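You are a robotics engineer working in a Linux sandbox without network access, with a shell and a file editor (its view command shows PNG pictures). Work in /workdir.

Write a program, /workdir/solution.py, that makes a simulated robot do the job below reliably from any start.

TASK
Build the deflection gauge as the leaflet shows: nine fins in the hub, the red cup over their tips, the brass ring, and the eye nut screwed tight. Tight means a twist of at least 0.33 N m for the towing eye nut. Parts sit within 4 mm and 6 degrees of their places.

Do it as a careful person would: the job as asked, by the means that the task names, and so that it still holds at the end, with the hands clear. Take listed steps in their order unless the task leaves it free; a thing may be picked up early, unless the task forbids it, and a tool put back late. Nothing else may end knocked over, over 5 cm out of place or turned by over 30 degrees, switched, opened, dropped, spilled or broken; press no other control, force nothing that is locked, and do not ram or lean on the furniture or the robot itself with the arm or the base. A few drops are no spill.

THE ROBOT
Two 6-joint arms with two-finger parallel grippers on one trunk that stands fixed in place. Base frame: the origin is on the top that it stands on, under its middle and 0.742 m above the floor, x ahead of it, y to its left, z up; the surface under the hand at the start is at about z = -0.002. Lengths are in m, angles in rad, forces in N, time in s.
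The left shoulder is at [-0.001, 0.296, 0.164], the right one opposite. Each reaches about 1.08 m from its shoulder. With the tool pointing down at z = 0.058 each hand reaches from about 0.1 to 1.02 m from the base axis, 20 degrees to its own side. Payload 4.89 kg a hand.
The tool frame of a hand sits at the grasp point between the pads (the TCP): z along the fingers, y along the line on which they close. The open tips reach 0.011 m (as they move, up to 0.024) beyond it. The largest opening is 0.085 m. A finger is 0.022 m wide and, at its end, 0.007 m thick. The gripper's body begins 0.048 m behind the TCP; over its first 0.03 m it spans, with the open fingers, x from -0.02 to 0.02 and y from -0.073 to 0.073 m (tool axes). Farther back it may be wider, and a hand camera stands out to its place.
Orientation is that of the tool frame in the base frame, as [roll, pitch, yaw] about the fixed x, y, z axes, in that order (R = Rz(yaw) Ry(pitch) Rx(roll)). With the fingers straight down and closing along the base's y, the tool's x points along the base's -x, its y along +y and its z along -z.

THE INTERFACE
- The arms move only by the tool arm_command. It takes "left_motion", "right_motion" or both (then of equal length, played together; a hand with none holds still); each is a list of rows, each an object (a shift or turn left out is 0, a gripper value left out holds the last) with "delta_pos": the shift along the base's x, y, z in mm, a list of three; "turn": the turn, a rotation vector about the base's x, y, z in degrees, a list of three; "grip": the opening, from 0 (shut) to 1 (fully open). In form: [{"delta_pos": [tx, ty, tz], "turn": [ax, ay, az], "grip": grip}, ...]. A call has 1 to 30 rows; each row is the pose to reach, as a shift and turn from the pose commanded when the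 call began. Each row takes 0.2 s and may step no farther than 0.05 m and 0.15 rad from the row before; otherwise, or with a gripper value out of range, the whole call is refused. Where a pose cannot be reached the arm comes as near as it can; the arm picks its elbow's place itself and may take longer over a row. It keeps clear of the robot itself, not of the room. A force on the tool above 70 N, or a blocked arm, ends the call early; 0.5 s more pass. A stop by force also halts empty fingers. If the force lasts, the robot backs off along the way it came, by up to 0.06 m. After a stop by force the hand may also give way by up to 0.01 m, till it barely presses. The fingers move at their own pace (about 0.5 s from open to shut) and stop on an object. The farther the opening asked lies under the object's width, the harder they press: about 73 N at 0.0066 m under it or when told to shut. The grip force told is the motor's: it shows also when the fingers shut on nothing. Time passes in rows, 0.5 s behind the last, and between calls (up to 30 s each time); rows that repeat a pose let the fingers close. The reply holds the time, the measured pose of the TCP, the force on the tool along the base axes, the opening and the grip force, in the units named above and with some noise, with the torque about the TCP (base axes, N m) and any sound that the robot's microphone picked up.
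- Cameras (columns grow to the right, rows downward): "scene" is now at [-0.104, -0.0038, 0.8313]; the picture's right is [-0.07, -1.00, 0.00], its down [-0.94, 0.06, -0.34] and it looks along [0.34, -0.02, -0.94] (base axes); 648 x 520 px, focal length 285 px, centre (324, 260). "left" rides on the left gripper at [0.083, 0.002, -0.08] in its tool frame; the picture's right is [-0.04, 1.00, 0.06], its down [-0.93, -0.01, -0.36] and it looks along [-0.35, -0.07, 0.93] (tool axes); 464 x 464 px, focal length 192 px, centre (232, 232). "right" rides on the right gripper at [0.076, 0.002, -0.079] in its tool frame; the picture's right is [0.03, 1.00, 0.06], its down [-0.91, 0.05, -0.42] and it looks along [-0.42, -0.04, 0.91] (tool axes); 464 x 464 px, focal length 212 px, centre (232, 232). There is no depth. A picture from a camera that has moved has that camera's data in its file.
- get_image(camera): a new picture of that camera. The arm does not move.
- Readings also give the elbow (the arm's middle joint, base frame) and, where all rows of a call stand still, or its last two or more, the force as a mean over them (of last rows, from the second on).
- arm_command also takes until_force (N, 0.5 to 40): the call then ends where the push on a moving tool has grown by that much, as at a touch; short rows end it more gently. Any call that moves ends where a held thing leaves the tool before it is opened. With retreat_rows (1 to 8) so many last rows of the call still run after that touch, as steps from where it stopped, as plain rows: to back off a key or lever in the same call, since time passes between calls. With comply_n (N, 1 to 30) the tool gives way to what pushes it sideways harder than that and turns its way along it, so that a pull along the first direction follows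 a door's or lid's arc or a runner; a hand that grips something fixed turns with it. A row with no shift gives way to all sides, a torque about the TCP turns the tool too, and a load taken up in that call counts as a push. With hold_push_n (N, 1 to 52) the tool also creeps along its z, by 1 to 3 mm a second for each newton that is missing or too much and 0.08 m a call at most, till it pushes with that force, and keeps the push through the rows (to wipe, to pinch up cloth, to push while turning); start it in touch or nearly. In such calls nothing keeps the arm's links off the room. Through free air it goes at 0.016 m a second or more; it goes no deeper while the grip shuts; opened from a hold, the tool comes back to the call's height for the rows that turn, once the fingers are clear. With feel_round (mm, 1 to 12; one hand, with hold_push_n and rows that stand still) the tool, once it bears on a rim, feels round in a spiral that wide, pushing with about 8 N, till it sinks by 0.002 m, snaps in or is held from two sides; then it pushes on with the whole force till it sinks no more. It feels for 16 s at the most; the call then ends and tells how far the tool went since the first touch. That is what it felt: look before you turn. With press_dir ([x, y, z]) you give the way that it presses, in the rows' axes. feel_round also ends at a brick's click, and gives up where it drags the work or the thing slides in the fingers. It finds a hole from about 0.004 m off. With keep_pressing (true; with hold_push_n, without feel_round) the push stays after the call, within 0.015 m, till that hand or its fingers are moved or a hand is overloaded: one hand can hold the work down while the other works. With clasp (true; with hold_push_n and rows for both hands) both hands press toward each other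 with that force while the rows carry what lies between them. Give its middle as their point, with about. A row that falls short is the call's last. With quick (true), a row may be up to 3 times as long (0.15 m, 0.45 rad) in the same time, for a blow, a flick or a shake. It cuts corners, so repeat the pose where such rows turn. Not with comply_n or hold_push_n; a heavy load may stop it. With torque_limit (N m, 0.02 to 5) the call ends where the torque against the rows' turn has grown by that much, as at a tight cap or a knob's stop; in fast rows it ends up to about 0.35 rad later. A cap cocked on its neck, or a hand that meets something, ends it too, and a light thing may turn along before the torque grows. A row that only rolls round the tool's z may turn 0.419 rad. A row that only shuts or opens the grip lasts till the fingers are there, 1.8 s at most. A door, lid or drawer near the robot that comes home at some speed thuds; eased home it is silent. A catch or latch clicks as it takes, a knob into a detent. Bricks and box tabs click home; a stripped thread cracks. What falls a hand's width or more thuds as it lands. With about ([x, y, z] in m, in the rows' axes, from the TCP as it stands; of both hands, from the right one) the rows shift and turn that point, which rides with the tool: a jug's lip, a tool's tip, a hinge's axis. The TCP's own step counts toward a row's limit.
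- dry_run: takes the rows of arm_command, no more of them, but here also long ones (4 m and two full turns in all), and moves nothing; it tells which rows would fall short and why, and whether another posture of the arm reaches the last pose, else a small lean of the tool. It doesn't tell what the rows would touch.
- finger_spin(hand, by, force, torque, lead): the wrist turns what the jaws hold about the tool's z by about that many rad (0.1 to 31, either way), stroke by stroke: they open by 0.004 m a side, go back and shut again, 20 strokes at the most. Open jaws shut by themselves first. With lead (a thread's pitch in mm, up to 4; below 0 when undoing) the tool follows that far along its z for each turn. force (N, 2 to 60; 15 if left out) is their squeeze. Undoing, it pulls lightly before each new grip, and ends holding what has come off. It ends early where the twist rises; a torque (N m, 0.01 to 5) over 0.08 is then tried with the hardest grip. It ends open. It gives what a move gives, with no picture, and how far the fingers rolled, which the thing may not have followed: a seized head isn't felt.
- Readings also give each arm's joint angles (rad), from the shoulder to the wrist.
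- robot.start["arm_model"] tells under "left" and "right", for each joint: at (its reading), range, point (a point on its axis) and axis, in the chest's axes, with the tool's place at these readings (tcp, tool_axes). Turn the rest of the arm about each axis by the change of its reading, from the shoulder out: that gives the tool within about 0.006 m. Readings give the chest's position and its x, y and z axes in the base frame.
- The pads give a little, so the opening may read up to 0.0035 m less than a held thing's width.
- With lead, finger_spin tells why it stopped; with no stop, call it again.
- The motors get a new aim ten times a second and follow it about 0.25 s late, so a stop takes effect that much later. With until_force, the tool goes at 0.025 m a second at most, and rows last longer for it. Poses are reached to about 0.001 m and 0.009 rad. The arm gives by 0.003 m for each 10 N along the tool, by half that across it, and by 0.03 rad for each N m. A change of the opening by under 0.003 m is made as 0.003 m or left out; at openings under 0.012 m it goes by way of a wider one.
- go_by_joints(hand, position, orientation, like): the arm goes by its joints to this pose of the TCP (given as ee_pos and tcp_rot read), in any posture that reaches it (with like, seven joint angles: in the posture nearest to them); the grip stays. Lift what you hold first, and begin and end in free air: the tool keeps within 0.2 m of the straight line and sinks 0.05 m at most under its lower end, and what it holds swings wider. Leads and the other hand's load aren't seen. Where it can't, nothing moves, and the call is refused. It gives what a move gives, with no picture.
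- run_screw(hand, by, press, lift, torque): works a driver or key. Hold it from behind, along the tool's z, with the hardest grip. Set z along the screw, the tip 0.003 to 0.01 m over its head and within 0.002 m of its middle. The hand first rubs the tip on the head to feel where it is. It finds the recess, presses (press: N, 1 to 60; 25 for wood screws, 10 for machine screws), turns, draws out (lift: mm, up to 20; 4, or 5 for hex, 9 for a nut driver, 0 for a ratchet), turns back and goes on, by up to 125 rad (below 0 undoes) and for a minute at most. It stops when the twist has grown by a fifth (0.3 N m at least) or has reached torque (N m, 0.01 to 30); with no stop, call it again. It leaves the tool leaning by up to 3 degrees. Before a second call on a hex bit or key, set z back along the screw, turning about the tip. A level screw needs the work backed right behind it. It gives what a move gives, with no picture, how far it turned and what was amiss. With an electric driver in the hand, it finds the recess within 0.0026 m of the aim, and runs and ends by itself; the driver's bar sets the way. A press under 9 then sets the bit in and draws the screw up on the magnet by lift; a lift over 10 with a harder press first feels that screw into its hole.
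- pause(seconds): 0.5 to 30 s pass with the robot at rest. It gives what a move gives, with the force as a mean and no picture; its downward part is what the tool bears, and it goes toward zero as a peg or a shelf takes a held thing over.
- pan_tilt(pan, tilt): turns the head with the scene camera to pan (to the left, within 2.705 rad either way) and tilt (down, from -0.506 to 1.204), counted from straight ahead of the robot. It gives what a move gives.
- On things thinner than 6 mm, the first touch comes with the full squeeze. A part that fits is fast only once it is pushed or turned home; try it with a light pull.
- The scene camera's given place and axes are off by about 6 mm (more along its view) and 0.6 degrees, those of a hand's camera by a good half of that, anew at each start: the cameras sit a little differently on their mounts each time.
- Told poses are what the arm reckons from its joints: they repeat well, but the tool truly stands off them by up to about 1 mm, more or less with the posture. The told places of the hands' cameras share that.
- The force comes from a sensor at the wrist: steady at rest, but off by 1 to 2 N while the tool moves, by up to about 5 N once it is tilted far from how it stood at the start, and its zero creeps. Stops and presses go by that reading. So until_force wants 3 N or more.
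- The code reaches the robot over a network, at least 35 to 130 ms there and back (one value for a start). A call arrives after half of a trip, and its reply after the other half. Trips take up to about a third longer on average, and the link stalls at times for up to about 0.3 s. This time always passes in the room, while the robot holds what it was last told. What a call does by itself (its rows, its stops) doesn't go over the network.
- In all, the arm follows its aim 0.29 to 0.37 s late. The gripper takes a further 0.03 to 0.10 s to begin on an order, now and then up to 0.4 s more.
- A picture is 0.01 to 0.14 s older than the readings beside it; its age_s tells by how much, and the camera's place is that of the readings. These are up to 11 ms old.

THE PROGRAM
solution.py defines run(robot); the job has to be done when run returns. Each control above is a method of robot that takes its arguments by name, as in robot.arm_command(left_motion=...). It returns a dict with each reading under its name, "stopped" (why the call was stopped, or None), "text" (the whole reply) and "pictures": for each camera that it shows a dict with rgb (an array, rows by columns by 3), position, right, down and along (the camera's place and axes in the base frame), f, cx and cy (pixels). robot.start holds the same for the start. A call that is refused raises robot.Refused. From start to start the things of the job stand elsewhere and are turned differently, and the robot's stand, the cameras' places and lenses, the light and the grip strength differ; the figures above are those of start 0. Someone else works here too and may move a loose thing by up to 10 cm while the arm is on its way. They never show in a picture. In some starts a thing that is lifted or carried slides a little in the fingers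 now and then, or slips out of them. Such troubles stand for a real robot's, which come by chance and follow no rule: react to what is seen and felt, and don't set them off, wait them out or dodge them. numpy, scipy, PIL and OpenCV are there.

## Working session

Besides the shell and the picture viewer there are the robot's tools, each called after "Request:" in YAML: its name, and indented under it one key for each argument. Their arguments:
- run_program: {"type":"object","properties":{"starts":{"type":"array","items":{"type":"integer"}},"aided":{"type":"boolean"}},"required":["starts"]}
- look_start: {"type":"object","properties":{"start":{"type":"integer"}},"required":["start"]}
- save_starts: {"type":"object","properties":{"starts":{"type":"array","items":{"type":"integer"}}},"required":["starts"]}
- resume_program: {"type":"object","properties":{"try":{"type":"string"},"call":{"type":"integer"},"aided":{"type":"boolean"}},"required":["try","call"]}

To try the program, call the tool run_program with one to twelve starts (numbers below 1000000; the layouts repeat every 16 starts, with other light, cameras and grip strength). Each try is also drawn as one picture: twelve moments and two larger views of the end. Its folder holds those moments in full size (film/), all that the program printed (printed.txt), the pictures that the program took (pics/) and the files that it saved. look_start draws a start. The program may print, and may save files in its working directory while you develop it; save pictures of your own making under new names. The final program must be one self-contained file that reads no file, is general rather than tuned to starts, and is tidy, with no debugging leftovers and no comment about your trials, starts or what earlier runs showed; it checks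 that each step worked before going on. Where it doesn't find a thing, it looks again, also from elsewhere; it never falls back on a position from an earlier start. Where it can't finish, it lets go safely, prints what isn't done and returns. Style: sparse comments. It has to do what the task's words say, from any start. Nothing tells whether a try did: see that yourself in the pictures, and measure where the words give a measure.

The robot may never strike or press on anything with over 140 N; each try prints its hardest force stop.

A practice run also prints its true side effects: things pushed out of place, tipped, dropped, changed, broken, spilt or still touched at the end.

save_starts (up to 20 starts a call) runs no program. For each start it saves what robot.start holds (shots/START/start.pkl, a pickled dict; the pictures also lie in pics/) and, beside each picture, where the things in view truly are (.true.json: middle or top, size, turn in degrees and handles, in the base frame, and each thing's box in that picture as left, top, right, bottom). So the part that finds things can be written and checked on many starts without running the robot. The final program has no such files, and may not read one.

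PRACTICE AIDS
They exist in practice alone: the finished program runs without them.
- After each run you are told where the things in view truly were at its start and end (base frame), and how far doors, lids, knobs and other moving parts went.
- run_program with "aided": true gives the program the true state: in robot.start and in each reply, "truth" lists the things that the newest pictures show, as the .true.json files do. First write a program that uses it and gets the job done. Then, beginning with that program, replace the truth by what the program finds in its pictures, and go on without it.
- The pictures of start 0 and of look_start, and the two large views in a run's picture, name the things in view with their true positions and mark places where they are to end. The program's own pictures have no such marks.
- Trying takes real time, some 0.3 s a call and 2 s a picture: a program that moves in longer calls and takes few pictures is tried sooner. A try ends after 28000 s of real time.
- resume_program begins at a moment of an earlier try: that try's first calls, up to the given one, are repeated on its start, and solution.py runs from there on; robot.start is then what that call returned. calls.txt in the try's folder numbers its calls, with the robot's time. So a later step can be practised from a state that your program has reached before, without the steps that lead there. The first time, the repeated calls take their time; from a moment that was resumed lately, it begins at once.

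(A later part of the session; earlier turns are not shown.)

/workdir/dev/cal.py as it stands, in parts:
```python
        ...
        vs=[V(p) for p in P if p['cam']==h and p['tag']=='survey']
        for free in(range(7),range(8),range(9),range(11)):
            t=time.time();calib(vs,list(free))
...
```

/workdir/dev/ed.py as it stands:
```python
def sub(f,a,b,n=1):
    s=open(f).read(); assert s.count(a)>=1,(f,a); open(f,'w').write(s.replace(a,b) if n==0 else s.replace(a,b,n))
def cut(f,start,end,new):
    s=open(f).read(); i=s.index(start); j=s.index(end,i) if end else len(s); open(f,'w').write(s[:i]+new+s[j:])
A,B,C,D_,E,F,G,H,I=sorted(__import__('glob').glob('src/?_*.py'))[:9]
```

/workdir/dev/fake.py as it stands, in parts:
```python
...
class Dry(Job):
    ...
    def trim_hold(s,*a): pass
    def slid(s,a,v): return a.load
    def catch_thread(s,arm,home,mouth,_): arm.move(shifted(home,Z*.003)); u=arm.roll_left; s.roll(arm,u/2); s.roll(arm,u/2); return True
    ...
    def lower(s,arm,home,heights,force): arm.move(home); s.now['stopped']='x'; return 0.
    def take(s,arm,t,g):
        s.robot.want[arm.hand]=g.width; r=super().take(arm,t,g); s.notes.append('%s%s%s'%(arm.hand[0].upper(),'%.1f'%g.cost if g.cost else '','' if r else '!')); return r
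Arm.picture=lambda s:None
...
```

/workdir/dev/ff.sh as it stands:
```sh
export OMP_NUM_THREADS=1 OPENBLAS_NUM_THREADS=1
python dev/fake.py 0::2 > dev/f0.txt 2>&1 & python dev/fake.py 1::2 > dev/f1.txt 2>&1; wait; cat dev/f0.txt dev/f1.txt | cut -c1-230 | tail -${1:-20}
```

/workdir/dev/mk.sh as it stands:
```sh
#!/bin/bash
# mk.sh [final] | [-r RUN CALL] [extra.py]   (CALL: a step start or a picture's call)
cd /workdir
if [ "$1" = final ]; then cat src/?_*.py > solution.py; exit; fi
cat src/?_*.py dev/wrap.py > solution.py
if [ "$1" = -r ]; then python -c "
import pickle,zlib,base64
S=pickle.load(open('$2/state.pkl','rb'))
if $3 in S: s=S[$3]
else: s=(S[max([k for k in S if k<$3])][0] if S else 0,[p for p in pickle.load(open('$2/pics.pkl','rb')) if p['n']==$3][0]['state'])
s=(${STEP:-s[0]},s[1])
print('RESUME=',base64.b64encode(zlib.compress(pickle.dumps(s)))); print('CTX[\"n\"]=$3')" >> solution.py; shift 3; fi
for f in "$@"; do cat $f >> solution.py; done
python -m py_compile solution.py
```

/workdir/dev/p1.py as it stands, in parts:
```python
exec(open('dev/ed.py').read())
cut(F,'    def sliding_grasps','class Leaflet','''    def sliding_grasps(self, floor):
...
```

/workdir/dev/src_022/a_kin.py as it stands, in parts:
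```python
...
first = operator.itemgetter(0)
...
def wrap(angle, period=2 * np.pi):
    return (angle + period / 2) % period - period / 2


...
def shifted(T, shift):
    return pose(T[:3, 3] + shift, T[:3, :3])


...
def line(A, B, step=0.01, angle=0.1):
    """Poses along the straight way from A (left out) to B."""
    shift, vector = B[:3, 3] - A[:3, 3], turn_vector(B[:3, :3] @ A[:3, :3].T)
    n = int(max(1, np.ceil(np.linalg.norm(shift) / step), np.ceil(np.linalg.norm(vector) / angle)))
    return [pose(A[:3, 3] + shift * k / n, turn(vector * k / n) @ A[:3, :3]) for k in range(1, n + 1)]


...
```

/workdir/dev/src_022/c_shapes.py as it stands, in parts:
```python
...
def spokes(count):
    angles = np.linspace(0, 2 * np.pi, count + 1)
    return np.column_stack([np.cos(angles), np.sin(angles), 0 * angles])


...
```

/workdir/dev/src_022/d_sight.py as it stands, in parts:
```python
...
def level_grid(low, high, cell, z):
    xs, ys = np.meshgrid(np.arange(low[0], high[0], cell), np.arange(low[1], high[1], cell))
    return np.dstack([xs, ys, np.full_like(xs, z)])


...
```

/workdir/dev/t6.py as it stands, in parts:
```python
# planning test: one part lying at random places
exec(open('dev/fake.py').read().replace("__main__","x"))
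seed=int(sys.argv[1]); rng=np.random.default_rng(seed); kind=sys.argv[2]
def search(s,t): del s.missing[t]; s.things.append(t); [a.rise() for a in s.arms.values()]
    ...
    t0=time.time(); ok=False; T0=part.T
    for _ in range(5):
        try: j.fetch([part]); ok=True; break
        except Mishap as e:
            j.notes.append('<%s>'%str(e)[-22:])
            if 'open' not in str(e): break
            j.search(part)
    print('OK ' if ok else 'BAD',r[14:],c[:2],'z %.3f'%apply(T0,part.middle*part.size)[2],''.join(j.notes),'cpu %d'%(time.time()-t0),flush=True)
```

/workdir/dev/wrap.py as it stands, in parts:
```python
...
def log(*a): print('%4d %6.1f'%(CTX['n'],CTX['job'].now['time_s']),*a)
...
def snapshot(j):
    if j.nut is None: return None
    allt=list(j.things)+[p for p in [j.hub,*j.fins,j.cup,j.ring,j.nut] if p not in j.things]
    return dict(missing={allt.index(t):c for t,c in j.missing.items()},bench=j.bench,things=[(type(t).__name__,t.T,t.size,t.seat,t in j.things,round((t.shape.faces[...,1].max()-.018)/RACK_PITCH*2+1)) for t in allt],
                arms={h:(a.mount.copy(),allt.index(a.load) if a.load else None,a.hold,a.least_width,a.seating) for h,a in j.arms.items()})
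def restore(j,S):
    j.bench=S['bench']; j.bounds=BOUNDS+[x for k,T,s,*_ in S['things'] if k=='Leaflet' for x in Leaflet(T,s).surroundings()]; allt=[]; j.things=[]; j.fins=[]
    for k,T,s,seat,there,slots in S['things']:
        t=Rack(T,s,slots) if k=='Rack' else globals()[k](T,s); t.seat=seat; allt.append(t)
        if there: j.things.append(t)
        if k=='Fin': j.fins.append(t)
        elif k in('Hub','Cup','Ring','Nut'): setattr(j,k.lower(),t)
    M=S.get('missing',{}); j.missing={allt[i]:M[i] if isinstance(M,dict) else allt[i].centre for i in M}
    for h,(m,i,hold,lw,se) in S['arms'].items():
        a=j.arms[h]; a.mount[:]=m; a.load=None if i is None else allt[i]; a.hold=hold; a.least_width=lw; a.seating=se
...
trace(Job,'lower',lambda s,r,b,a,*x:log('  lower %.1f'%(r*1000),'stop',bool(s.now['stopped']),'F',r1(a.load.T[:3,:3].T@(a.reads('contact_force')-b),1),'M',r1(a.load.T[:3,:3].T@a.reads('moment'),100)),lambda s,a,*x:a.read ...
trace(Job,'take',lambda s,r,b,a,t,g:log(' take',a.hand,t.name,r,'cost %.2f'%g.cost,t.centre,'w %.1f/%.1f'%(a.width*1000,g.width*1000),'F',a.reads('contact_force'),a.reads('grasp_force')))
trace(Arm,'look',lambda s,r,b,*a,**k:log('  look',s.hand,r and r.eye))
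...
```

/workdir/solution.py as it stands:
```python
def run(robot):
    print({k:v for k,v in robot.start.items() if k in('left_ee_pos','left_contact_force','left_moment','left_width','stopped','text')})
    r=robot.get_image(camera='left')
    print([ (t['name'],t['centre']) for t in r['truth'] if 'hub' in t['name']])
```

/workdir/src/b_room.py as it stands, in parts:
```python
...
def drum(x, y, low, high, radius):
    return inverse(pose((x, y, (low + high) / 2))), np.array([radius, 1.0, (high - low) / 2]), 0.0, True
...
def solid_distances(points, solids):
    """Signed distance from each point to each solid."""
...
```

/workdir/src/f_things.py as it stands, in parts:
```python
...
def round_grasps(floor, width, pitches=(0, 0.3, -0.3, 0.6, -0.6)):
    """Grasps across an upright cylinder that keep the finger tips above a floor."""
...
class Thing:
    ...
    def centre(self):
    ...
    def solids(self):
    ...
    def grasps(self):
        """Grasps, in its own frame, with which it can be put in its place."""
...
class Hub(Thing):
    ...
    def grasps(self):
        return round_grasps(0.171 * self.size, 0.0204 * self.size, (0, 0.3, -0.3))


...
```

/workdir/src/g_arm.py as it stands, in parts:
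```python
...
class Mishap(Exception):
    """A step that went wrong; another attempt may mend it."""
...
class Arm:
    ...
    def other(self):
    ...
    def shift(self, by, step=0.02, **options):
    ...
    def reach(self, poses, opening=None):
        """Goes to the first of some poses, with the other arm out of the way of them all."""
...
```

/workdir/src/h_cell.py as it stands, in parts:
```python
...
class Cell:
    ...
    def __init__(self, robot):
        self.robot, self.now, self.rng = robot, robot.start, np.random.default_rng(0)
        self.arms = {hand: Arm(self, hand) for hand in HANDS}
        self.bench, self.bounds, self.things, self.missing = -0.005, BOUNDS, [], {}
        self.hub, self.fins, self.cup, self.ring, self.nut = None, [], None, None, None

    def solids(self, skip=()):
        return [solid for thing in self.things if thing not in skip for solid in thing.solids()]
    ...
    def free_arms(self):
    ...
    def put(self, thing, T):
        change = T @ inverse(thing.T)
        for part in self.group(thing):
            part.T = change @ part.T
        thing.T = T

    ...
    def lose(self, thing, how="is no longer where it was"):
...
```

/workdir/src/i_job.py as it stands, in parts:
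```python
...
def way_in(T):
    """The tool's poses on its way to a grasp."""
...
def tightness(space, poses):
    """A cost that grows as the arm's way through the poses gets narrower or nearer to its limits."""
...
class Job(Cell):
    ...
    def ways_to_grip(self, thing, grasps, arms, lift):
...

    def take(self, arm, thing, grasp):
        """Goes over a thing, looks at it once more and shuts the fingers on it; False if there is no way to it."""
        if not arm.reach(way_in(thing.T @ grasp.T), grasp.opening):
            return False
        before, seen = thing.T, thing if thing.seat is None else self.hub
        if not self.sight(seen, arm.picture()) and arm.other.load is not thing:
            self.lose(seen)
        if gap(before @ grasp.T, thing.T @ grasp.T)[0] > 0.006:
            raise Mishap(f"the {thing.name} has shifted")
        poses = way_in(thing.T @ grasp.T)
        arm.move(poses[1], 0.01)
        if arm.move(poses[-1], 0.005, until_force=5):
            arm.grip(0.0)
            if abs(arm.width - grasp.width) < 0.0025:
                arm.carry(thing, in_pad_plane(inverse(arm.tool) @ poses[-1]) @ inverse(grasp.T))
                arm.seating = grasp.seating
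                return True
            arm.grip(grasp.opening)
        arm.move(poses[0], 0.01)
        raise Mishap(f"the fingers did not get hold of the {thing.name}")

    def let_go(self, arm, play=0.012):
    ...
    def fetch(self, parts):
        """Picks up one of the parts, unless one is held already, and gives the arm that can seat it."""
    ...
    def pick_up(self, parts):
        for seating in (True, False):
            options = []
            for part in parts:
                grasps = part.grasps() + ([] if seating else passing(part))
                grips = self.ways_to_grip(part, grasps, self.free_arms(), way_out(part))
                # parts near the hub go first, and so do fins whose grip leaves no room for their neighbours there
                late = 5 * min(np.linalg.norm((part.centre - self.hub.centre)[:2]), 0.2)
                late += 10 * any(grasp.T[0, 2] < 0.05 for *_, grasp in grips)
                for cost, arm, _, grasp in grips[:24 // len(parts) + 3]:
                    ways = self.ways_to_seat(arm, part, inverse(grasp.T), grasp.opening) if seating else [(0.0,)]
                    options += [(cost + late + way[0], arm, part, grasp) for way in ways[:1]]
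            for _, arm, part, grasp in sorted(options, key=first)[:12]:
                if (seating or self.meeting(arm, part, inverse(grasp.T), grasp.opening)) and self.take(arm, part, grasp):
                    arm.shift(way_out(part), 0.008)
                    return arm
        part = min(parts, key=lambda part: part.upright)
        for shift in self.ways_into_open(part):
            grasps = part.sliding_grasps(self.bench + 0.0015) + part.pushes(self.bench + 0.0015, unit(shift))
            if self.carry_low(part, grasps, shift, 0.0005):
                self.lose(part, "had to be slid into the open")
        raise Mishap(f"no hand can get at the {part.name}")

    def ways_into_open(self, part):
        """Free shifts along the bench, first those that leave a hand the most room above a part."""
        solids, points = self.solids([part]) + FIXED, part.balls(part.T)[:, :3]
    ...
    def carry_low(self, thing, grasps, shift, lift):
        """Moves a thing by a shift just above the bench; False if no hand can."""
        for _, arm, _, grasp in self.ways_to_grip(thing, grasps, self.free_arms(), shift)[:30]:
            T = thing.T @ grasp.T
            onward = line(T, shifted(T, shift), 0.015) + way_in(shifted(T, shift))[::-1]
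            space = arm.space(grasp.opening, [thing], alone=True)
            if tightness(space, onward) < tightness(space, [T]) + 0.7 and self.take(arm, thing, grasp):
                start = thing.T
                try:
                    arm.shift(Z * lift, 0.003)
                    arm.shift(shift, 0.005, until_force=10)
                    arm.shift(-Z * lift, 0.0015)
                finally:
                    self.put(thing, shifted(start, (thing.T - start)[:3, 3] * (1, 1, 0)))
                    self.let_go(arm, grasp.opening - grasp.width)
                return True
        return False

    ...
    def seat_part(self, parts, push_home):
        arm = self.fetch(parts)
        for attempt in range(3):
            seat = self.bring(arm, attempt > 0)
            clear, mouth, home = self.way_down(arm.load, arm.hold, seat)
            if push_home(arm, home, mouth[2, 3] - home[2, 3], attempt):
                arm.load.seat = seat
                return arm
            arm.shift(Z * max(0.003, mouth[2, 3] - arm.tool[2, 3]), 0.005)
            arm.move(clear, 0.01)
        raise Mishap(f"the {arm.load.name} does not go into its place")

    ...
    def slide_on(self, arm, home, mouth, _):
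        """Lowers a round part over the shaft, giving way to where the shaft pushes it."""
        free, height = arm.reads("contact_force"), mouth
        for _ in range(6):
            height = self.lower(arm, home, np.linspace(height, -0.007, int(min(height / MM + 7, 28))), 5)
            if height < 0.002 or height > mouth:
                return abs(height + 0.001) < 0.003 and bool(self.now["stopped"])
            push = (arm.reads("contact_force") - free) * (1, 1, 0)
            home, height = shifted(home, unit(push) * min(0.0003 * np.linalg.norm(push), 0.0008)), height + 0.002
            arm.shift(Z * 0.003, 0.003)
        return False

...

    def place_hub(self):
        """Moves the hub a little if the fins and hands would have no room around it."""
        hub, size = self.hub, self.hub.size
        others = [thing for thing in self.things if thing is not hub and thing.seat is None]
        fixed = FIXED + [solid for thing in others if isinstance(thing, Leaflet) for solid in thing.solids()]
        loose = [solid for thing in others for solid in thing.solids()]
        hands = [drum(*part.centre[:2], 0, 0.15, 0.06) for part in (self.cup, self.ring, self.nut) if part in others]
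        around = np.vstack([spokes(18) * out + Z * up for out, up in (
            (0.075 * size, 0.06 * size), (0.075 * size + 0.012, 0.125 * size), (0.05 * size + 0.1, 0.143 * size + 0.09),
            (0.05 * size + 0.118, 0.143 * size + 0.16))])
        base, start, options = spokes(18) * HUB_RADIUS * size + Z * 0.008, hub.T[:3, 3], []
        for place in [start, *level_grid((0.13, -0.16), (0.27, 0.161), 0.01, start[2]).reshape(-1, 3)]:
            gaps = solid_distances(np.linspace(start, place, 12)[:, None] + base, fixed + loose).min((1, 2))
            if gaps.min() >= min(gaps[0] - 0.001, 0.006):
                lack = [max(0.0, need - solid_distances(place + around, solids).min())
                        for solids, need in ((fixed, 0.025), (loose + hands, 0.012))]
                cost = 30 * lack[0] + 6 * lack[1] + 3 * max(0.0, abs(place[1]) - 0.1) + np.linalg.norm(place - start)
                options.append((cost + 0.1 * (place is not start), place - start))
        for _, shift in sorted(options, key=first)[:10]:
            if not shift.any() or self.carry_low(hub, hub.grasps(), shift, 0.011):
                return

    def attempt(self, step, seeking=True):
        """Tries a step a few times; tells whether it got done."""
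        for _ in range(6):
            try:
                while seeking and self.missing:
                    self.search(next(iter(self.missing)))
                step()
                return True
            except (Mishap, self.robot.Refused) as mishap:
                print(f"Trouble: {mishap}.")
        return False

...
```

```bash
cd /workdir && cat src/b_room.py
```

```text
# ---------------------------------------------------------------- clearance and paths

def block(T, half, rim=0.0):
    return inverse(T), np.array(half, float), rim, False


def drum(x, y, low, high, radius):
    return inverse(pose((x, y, (low + high) / 2))), np.array([radius, 1.0, (high - low) / 2]), 0.0, True


def rod(a, b, radius):
    a, b = np.array(a, float), np.array(b, float)
    across = Y if abs(unit(b - a)[1]) < 0.9 else X
    return block(pose((a + b) / 2, axes_from(across, b - a)), (0, 0, np.linalg.norm(b - a) / 2), radius)


def solid_distances(points, solids):
    """Signed distance from each point to each solid."""
    frames, half, rim, is_round = (np.array(column, np.float32) for column in zip(*solids))
    flat = points.reshape(-1, 3).astype(np.float32)
    x, y, z = (np.abs(flat @ frames[:, k, :3].T + frames[:, k, 3]) for k in range(3))
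    rounds = is_round > 0
    x[:, rounds], y[:, rounds] = np.hypot(x[:, rounds], y[:, rounds]), 0
    x, y, z = x - half[:, 0], y - half[:, 1], z - half[:, 2]
    outside = np.sqrt(np.maximum(x, 0) ** 2 + np.maximum(y, 0) ** 2 + np.maximum(z, 0) ** 2)
    inside = np.minimum(np.maximum(np.maximum(x, y), z), 0)
    return (outside + inside - rim).reshape(*points.shape[:-1], -1)


TRUNK = [
    rod((-0.008, 0, 0.13), (-0.17, 0, 0.8), 0.022),
    rod((-0.18, 0, 0.88), (-0.12, 0, 0.87), 0.09),
    block(pose((-0.018, 0, 0.118)), (0.094, 0.024, 0.016)),
    drum(-0.082, 0, 0.1, 0.14, 0.034),
    drum(0, 0, 0, 0.1, 0.056),
]
FEET = {hand: [drum(0.06, y, 0, 0.225, 0.062), drum(0.06, y, 0, 0.05, 0.077)]
        for hand, y in (("left", 0.42), ("right", -0.42))}
FIXED = TRUNK + FEET["left"] + FEET["right"]
BOUNDS = ([block(pose((x, 0, 0.5)), (0.3, 2, 1)) for x in (-0.66, 0.88)]
          + [block(pose((0, y, 0)), (1, 0.3, 0.3)) for y in (-1.0, 1.0)])


def arm_ball_table():
    """Each ball of an arm as weights on the rows that chain gives, with its radius."""
    balls = [((1, 0, 0, 0, s, 0, 0), 0.061) for s in (0.07, 0.11, 0.145)]
    balls += [((1, 0, 0, 0, 0.178, 0, s), 0.03) for s in (-0.032, 0.032)]
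    balls += [((1 - t, t, 0, 0, 0.138, 0, 0), 0.06 if abs(t - 0.5) > 0.25 else 0.052) for t in np.arange(1, 8) / 8]
    balls += [((0, 1, 0, 0, s, 0, 0), 0.066) for s in (0.15, 0.085, 0.02)]
    balls += [((0, 1 - t, t, 0, 0.007, 0, 0), 0.046) for t in np.arange(1, 8) / 8]
    balls += [((0, 0, 1, 0, s, 0, 0), 0.046) for s in (-0.015, 0.03, 0.08)]
    balls += [((0, 0, 1, 0, SIDE_STEP, s, 0), 0.046) for s in (-0.02, 0.02, 0.06)]
    return np.array([weights for weights, _ in balls]), np.array([radius for _, radius in balls])


ARM_WEIGHTS, ARM_RADII = arm_ball_table()
UPPER_BALLS, FOREARM_BALLS = 15, 22


def finger_reach(opening):
    """How far the finger tips stand beyond the TCP."""
    return np.sqrt(0.0575 ** 2 - (opening / 2 - 0.0055) ** 2) - 0.033


def hand_balls(opening):
    """Balls (x, y, z, radius) in the tool's frame that fill wrist, gripper, camera and fingers."""
    inner, tip = opening / 2, finger_reach(opening)
    knuckle = 0.0552 + 0.16 * inner, -0.0633 - 0.55 * inner
    balls = [(0, 0, z, 0.045) for z in (-0.26, -0.22, -0.18, -0.145, -0.115)]
    balls += [(0.048, 0, -0.105, 0.014), (0.076, 0, -0.093, 0.025)]
    for side in (-1, 1):
        half = [(x, inner + 0.0037, tip - z, 0.005) for x in (-0.007, 0, 0.007) for z in (0.004, 0.012, 0.02)]
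        half += [(x, inner + y, tip - z, r) for x in (-0.006, 0.006)
                 for y, z, r in ((0.006, 0.03, 0.008), (0.012, 0.042, 0.011), (0.025, 0.052, 0.011))]
        half += [(x, 0.0132 + t * (inner - 0.0057), -0.0773 + t * (tip + 0.033), 0.01)
                 for x in (-0.011, 0.011) for t in (0.3, 0.65, 1)]
        half += [(0, (inner + 0.025 + knuckle[0]) / 2, (tip - 0.052 + knuckle[1]) / 2, 0.016)]
        half += [(0, *knuckle, 0.017), (0, 0.02, -0.092, 0.03)]
        balls += [(x, side * y, z, r) for x, y, z, r in half]
    return np.array(balls)


def arm_balls(hand, q, tool_balls):
    rows, T = chain(hand, q)
    at_tool = tool_balls[:, :3] @ T[:, :3, :3].transpose(0, 2, 1) + T[:, None, :3, 3]
    return np.concatenate([ARM_WEIGHTS @ rows, at_tool], 1), np.concatenate([ARM_RADII, tool_balls[:, 3]])


def arm_solids(hand, q, opening):
    """A resting arm as solids."""
    rows, T = chain(hand, q)
    (shoulder, elbow, wrist, centre, side, link, _), T = rows[0], T[0]
    tip = finger_reach(opening)
    return [
        rod(shoulder, shoulder + 0.15 * side, 0.066),
        rod(shoulder + 0.138 * side, elbow + 0.138 * side, 0.058),
        rod(elbow + 0.02 * side, elbow + 0.15 * side, 0.066),
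        rod(elbow + 0.007 * side, wrist + 0.007 * side, 0.046),
        rod(wrist - 0.015 * side, wrist + SIDE_STEP * side, 0.046),
        rod(centre - 0.12 * link, centre, 0.046),
        rod(*apply(T, [(0, 0, -0.26), (0, 0, -0.11)]), 0.045),
        rod(*apply(T, [(0.05, 0, -0.1), (0.076, 0, -0.093)]), 0.025),
        block(T @ pose((0, 0, -0.062)), (0.02, 0.075, 0.035)),
        block(T @ pose((0, 0, tip - 0.025)), (0.013, opening / 2 + 0.015, 0.025)),
    ]


class Space:
    """Where one arm may be, given the solids of the room and of the rest of the robot."""

    def __init__(self, hand, tool_balls, room, robot, blocked=()):
        self.hand, self.tool_balls, self.blocked = hand, tool_balls, blocked
        self.room, self.robot = room, robot + TRUNK + FEET[OTHER[hand]]

    def gaps(self, q):
        """For joint rows q, the gaps of the arm's sections to the room's solids and to the robot itself."""
        centres, radii = arm_balls(self.hand, q, self.tool_balls)
        n, k = len(centres), len(self.room)
        outer = solid_distances(centres, self.room + self.robot + FEET[self.hand]) - radii[:, None]
        outer[:, :UPPER_BALLS, -2:] = 1.0
        outer = np.minimum.reduceat(outer, (0, UPPER_BALLS, len(ARM_RADII) + 4), axis=1)
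        far, near = slice(FOREARM_BALLS, None), slice(FOREARM_BALLS)
        own = np.linalg.norm(centres[:, far, None] - centres[:, None, near], axis=-1) - radii[far, None] - radii[near]
        own[:, :len(ARM_RADII) + 3 - FOREARM_BALLS, UPPER_BALLS:] = 1.0
        return outer[:, :, :k].reshape(n, -1), np.hstack([outer[:, :, k:].reshape(n, -1), own.min((1, 2))[:, None]])

    def margins(self, q):
        """Along joint rows q, the least gap to anything and that to the robot's other parts."""
        room, robot = self.gaps(q)
        room[:, ::len(self.room)] *= 5  # the bench, which is the room's first solid, may come closest
        return min(room.min(), robot.min() - 0.008), robot[:, :-1].min()

    def leeway(self, q):
        return self.margins(q)[0]

    def admits(self, q, start, margin):
        """Whether joint rows q keep a margin, or at least the gaps that the arm has at the start."""
        return all(np.all(g >= np.minimum(least - 0.001, margin)) for g, least in zip(self.gaps(q), self.gaps(start)))

    def straight(self, poses):
        """Joint rows for poses that follow one another, or None where the arm cannot follow."""
        rows = [joints_for(self.hand, T) for T in poses]
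        if any(q is None for q in rows) or (len(rows) > 1 and np.abs(np.diff(rows, axis=0)).max() > 0.6):
            return None
        return np.array(rows)

    def path(self, start, goal, rng):
        """Corners in joint space of a free way from start to goal, or None."""
        for margin, effort in ((0.025, 0), (0.014, 0), (0.02, 200), (0.007, 400)):
            corners = self.search(start, goal, rng, margin, effort)
            if corners:
                return corners
        return None

    def search(self, start, goal, rng, margin, effort):
        need = [np.minimum(g.min(0) - 0.002, margin) for g in self.gaps(np.array([start, goal]))]

        def free(a, b):
            n = int(np.ceil(joint_travel(a, b) / 0.02)) + 1
            rows = np.linspace(b, a, n, endpoint=False)
            for shunned in self.blocked:
                if min(joint_travel(q, shunned) for q in rows) < min(0.1, joint_travel(start, shunned) - 0.002):
                    return False
            for part in (rows[::5], np.delete(rows, slice(None, None, 5), 0)):
                if len(part) and not all(np.all(g >= least) for g, least in zip(self.gaps(part), need)):
                    return False
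            return True

        if free(start, goal):
            return [start, goal]
        ends = [tool_at(self.hand, q) for q in (start, goal)]
        trees = [[(start, None)], [(goal, None)]]
        for tree, T in zip(trees, ends):
            for rise in (0.05, 0.1, 0.17, 0.25, 0.33):
                q = joints_for(self.hand, shifted(T, Z * rise))
                if q is None or not free(tree[-1][0], q):
                    break
                tree.append((q, tree[-1]))
        pairs = sorted(itertools.product(*map(enumerate, trees)), key=lambda p: p[0][0] + p[1][0])
        link = next(((a, b) for (_, a), (_, b) in pairs[1:] if free(a[0], b[0])), None)
        for k in range(effort):
            if link:
                break
            mine, theirs = trees[k % 2], trees[1 - k % 2]
            aim = start + (goal - start) * rng.uniform(-0.2, 1.2, 6) + rng.normal(0, 0.5, 6)
            aim = np.clip(aim, JOINT_LOW, JOINT_HIGH)
            near = min(mine, key=lambda node: joint_travel(node[0], aim))
            q = near[0] + (aim - near[0]) * min(1.0, 0.35 / joint_travel(near[0], aim))
            same = joints_for(self.hand, tool_at(self.hand, q))
            if same is None or np.abs(same - q).max() > 0.01 or not free(near[0], q):
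                continue
            mine.append((q, near))
            other = min(theirs, key=lambda node: joint_travel(node[0], q))
            if free(q, other[0]):
                link = (other, mine[-1]) if k % 2 else (mine[-1], other)
        if not link:
            return None
        corners = list(ancestors(link[0]))[::-1] + list(ancestors(link[1]))
        short, k = [start], 0
        while k < len(corners) - 1:
            k = next((j for j in range(len(corners) - 1, k + 1, -1) if free(corners[k], corners[j])), k + 1)
            short.append(corners[k])
        return short


def joint_travel(a, b):
    """About how far the arm's parts move between two postures."""
    return np.linalg.norm((a - b) * (0.75, 0.75, 0.55, 0.35, 0.3, 0.12)) + 1e-9


def ancestors(node):
    while node:
        yield node[0]
        node = node[1]
```

```bash
cd /workdir && cp -r src dev/src_029 && python - <<'EOF'
exec(open('dev/ed.py').read())
sub(F,"""        return round_grasps(0.171 * self.size, 0.0204 * self.size, (0, 0.3, -0.3))
""","""        by_stud = [grasp._replace(cost=2) for grasp in round_grasps(NUT_SEAT * self.size + 0.002, 0.011 * self.size, [0])]
        return round_grasps(0.171 * self.size, 0.0204 * self.size, (0, 0.3, -0.3)) + by_stud
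""")
sub(H,"""        for part in self.group(thing):
            part.T = change @ part.T
""","""        for part in self.group(thing):
            part.T = change @ part.T if part.seat is None else T @ part.seat
""")
cut(I,"    def place_hub(self):","    def attempt(",'''    def hub_shifts(self, shunned):
        """Free shifts of the hub that give the fins and hands more room around it, best first."""
        size, start, group = self.hub.size, self.hub.T[:3, 3], self.group(self.hub)
        fixed = FIXED + [solid for thing in self.things if isinstance(thing, Leaflet) for solid in thing.solids()]
        loose = self.solids(group)
        hands = [drum(*part.centre[:2], 0, 0.15, 0.06) for part in (self.cup, self.ring, self.nut) if part not in group]
        circles = [spokes(18) * (out * size + more_out) + Z * (up * size + more_up) for out, up, more_out, more_up in (
            (HUB_RADIUS, 0.004, 0, 0), (0.075, 0.06, 0, 0), (0.075, 0.125, 0.012, 0),
            (0.05, 0.143, 0.1, 0.09), (0.05, 0.143, 0.118, 0.16))]
        body, around, options = np.vstack(circles[:min(len(group), 2)]), np.vstack(circles[1:]), []
        for place in [start, *level_grid((0.13, -0.16), (0.27, 0.161), 0.01, start[2]).reshape(-1, 3)]:
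            gaps = solid_distances(np.linspace(start, place, 12)[:, None] + body, fixed + loose).min((1, 2))
            if gaps.min() >= min(gaps[0] - 0.001, 0.006):
                lack = [0.025 - solid_distances(place + around, fixed).min(),
                        0.012 - solid_distances(place + around, loose + hands).min(), abs(place[1]) - 0.1,
                        0.2 - np.linalg.norm(place - shunned.centre) if shunned else 0.0]
                options.append((np.maximum(lack, 0) @ (30, 6, 3, 12) + np.linalg.norm(place - start), place - start))
        return [shift for cost, shift in sorted(options, key=first)[:10] if cost + 0.1 < options[0][0]]

    def move_hub(self, shunned=None):
        return any(self.carry_low(self.hub, self.hub.grasps(), shift, 0.011) for shift in self.hub_shifts(shunned))

    def place_hub(self):
        """Sees to it that there is room around the hub, whenever it stands in a new place."""
        if np.linalg.norm(self.hub.centre - self.hub_place) > 0.02:
            for _ in range(4):
                if not self.move_hub():
                    break
            self.hub_place = self.hub.centre

''')
cut(I,"        for _, arm, _, grasp in self.ways_to_grip(thing, grasps, self.free_arms(), shift)","    def slid(",'''        for _, arm, _, grasp in self.ways_to_grip(thing, grasps, self.free_arms(), 0 * Z)[:50]:
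            T = thing.T @ grasp.T
            onward = line(T, shifted(T, shift), 0.015) + way_in(shifted(T, shift))[::-1]
            space = arm.space(grasp.opening, self.group(thing), alone=not arm.other.load)
            if tightness(space, onward) < tightness(space, [T]) + 0.7 and self.take(arm, thing, grasp, onward):
                start = thing.T
                try:
                    arm.shift(Z * lift, 0.003)
                    arm.shift(shift, 0.005, until_force=10)
                    arm.shift(-Z * lift, 0.0015, until_force=20)
                finally:
                    self.put(thing, shifted(start, (thing.T - start)[:3, 3] * (1, 1, 0)))
                    self.let_go(arm, grasp.opening - grasp.width)
                return True
        return False

''')
sub(I,'''    def take(self, arm, thing, grasp):
        """Goes over a thing, looks at it once more and shuts the fingers on it; False if there is no way to it."""
        if not arm.reach(way_in(thing.T @ grasp.T), grasp.opening):''','''    def take(self, arm, thing, grasp, onward=()):
        """Goes over a thing, looks at it once more and shuts the fingers on it; False if there is no way to it."""
        if not arm.reach([*way_in(thing.T @ grasp.T), *onward], grasp.opening):''')
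sub(I,"""                self.lose(part, "had to be slid into the open")
""","""                self.lose(part, "had to be slid into the open")
        if self.move_hub(part):
            self.hub_place = self.hub.centre
            raise Mishap(f"the hub had to make way for the {part.name}")
""")
sub(I,"""        arm = self.fetch(parts)
        for attempt""","""        self.place_hub()
        arm = self.fetch(parts)
        for attempt""")
sub(I,"""        for _ in range(6):
            try:
                while seeking""","""        for _ in range(9):
            try:
                while seeking""")
sub(H,"""        self.hub, self.fins, self.cup, self.ring, self.nut = None, [], None, None, None
""","""        self.hub, self.fins, self.cup, self.ring, self.nut = None, [], None, None, None
        self.hub_place = np.zeros(3)
""")
sub('dev/wrap.py',"lambda s,r,b,a,t,g:log(' take'","lambda s,r,b,a,t,g,*x:log(' take'")
sub('dev/wrap.py',"    M=S.get('missing',{})","    j.hub_place=S.get('hub_place',j.hub.centre)\n    M=S.get('missing',{})")
sub('dev/wrap.py',"return dict(missing=","return dict(hub_place=j.hub_place,missing=")
sub('dev/fake.py',"def take(s,arm,t,g):","def take(s,arm,t,g,*x):")
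sub('dev/fake.py',"super().take(arm,t,g)","super().take(arm,t,g,*x)")
sub('dev/t6.py',"""            if 'open' not in str(e): break
            j.search(part)""","""            if 'open' in str(e): j.search(part)
            elif 'make way' not in str(e): break""")
sub('dev/t6.py',"range(5)","range(7)")
sub('dev/t6.py',"str(e)[-22:]","str(e)[:22]")
EOF
grep -n "def line" -A8 src/a_kin.py; time bash dev/ff.sh
```

```text
83:def line(A, B, step=0.01, angle=0.1):
84-    """Poses along the straight way from A (left out) to B."""
85-    shift, vector = B[:3, 3] - A[:3, 3], turn_vector(B[:3, :3] @ A[:3, :3].T)
86-    n = int(max(1, np.ceil(np.linalg.norm(shift) / step), np.ceil(np.linalg.norm(vector) / angle)))
87-    return [pose(A[:3, 3] + shift * k / n, turn(vector * k / n) @ A[:3, :3]) for k in range(1, n + 1)]
88-
89-
90-def tool_down(place, camera_yaw, pitch=0.0, roll=0.0):
91-    """Tool pointing down, its camera toward camera_yaw; pitch leans the wrist toward the camera."""
0 [0.188 0.033] [0.188 0.033] |L|L0.2|L0.2|L0.2|L0.2|L0.2|L0.5|R0.2|R0.2|R|L|L-0.2RL||| sim 437 calls 189 cpu 14
18 [0.193 0.017] [0.193 0.017] |L|L0.2|L0.2|L0.2|L0.2|L0.2|R0.2|R0.2|R0.2|R0.4|L|L-0.2RL||| sim 434 calls 185 cpu 14
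4 [0.13  0.126] [0.13  0.126] |R|R0.2|L0.2|L0.5|L0.2|R0.5|R0.2|R1.6|RL0.5|R|R|L-0.2RL||| sim 435 calls 194 cpu 13
6 [0.208 0.123] [0.208 0.123] |L|L0.2|R0.7|R0.2|R0.2|R0.2|R|L0.5|L0.2|L0.4|L0.4|R-0.2LR||| sim 425 calls 184 cpu 13
8 [ 0.114 -0.026] [0.18 0.06] R|R|R0.2|L0.2|R0.2|R0.2|R0.2|R0.2|R0.2|R|L0.4|R|L-0.2RL0.4||| sim 450 calls 196 cpu 14
10 [ 0.128 -0.007] [ 0.19 -0.01] L|L|L0.2|L0.7|L0.5|L0.2|L0.2|L0.2|R0.7|R0.2|R0.4|L|L0.8RL||| sim 445 calls 194 cpu 14
13 [0.214 0.123] [0.2  0.11] L|R0.8|R1.1|R0.2|R0.2|R0.5|R|R0.5|R0.2|R|R|R|R-0.2LR||| sim 403 calls 179 cpu 10
15 [0.133 0.015] [0.18 0.02] L|L|L0.2|L0.2|L0.2|L|R0.5|R0.2|R0.2|R0.2|R0.4|L|L0.0RL||| sim 413 calls 192 cpu 13
1 [0.158 0.007] [0.19 0.01] L|L|L0.7|L0.7|L0.2|L0.7|L|R0.2|R0.2|R0.2|R|L|L0.2RL||| sim 437 calls 199 cpu 14
3 [0.148 0.101] [0.148 0.101] |R|R0.2|R0.2|R0.2|L0.2|L0.5|L0.2|L0.2|R0.5|R|L|L-0.2RL0.4||| sim 417 calls 188 cpu 13
5 [ 0.126 -0.011] [0.19 0.03] L|L|L0.2|L0.2|L0.2|L0.2|L0.5|L0.2|L0.2|R|R|R0.4|LRL||| sim 450 calls 200 cpu 13
7 [0.092 0.191] [0.15 0.11] L|L|L0.7|L0.7|R0.7|R0.7|L0.2|L0.2|L0.7|L2.3|R|R|R-0.2LR||| sim 451 calls 194 cpu 12
9 [ 0.112 -0.002] [ 0.18 -0.06] L|L|L0.5|L0.2|L0.2|R0.2|R0.2|L0.2|L0.2|L0.5|R|R|L0.5RL||| sim 418 calls 189 cpu 14
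11 [0.148 0.043] [0.18 0.04] L|L|L0.2|L0.2|L0.2|L0.2|L0.2|R0.2|R0.2|R0.5|L|L0.4|R0.1LR||| sim 398 calls 188 cpu 13
14 [0.184 0.006] [0.19 0.01] L|L|L0.2|L0.2|L0.5|L0.2|L0.2|R0.2|R0.2|R0.2|R|L|R-0.2LR||| sim 433 calls 193 cpu 13
real	1m49.299s
user	3m22.556s
sys	0m0.575s
```

```bash
cd /workdir && export OMP_NUM_THREADS=1 OPENBLAS_NUM_THREADS=1 && python - <<'EOF'
exec(open('dev/ed.py').read())
sub(I,"line(T, shifted(T, shift), 0.015) +","line(T, shifted(T, shift), max(0.015, np.linalg.norm(shift) / 12)) +")
EOF
(timeout 560 python dev/t6.py 1 fin 24 > dev/a1.txt 2>&1 &  timeout 560 python dev/t6.py 2 nut 30 > dev/a2.txt 2>&1; wait); cat dev/a1.txt dev/a2.txt | grep "BAD\|<" | cut -c1-190; wc -l dev/a1.txt dev/a2.txt
```

```text
BAD 7 [0.099 0.048] z -0.004 R2.9<the fin had to be slid>R<the hub had to make wa><no hand can get at the> cpu 9
OK  9 [ 0.077 -0.053] z 0.001 L2.6<the fin had to be slid>L<the hub had to make wa>L2.6<the fin had to be slid>LR0.2 cpu 9
OK  10 [ 0.201 -0.227] z -0.003 L<the fin had to be slid>LR0.7 cpu 4
OK  11 [0.198 0.131] z -0.001 L0.6<the fin had to be slid>RL0.7 cpu 1
OK  9 [0.207 0.086] z 0.001 L0.3<the fin had to be slid>LR1.6 cpu 1
OK  5 [0.098 0.094] z 0.000 R0.6<the fin had to be slid>RL1.6 cpu 1
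OK  11 [ 0.165 -0.026] z 0.026 L<the hub had to make wa>LR0.2 cpu 1
OK  6 [0.239 0.104] z -0.002 L<the hub had to make wa>LR cpu 4
OK  3 [0.234 0.085] z 0.022 R<the hub had to make wa>RL0.8 cpu 3
BAD 5 [0.074 0.055] z 0.000 R2.6<the fin had to be slid>L<the hub had to make wa><no hand can get at the> cpu 5
BAD 3 [ 0.1   -0.022] z -0.007 L2.9<the fin had to be slid>L<the fin had to be slid>L<the fin had to be slid>L<the fin had to be slid>L<the fin had to be slid>L<the fin had to be slid>L<the 
OK  9 [ 0.262 -0.08 ] z 0.007 R2.6<the eye nut had to be >R0.5L cpu 5
OK  14 [ 0.126 -0.063] z 0.003 L0.6<the eye nut had to be >L0.0R cpu 5
OK  8 [0.227 0.112] z 0.007 R2.0<the hub had to make wa>R-0.2L cpu 5
OK  6 [ 0.1   -0.034] z 0.034 L2.9<the eye nut had to be >R cpu 2
OK  10 [ 0.088 -0.063] z 0.004 L2.6<the eye nut had to be >R2.0<the hub had to make wa>R2.6<the eye nut had to be >R0.2L cpu 10
OK  11 [ 0.121 -0.022] z 0.005 L2.0<the hub had to make wa>L0.3<the eye nut had to be >LR cpu 7
  24 dev/a1.txt
  30 dev/a2.txt
  54 total
```

```bash
cd /workdir && bash dev/mk.sh
```

```text
(no output)
```

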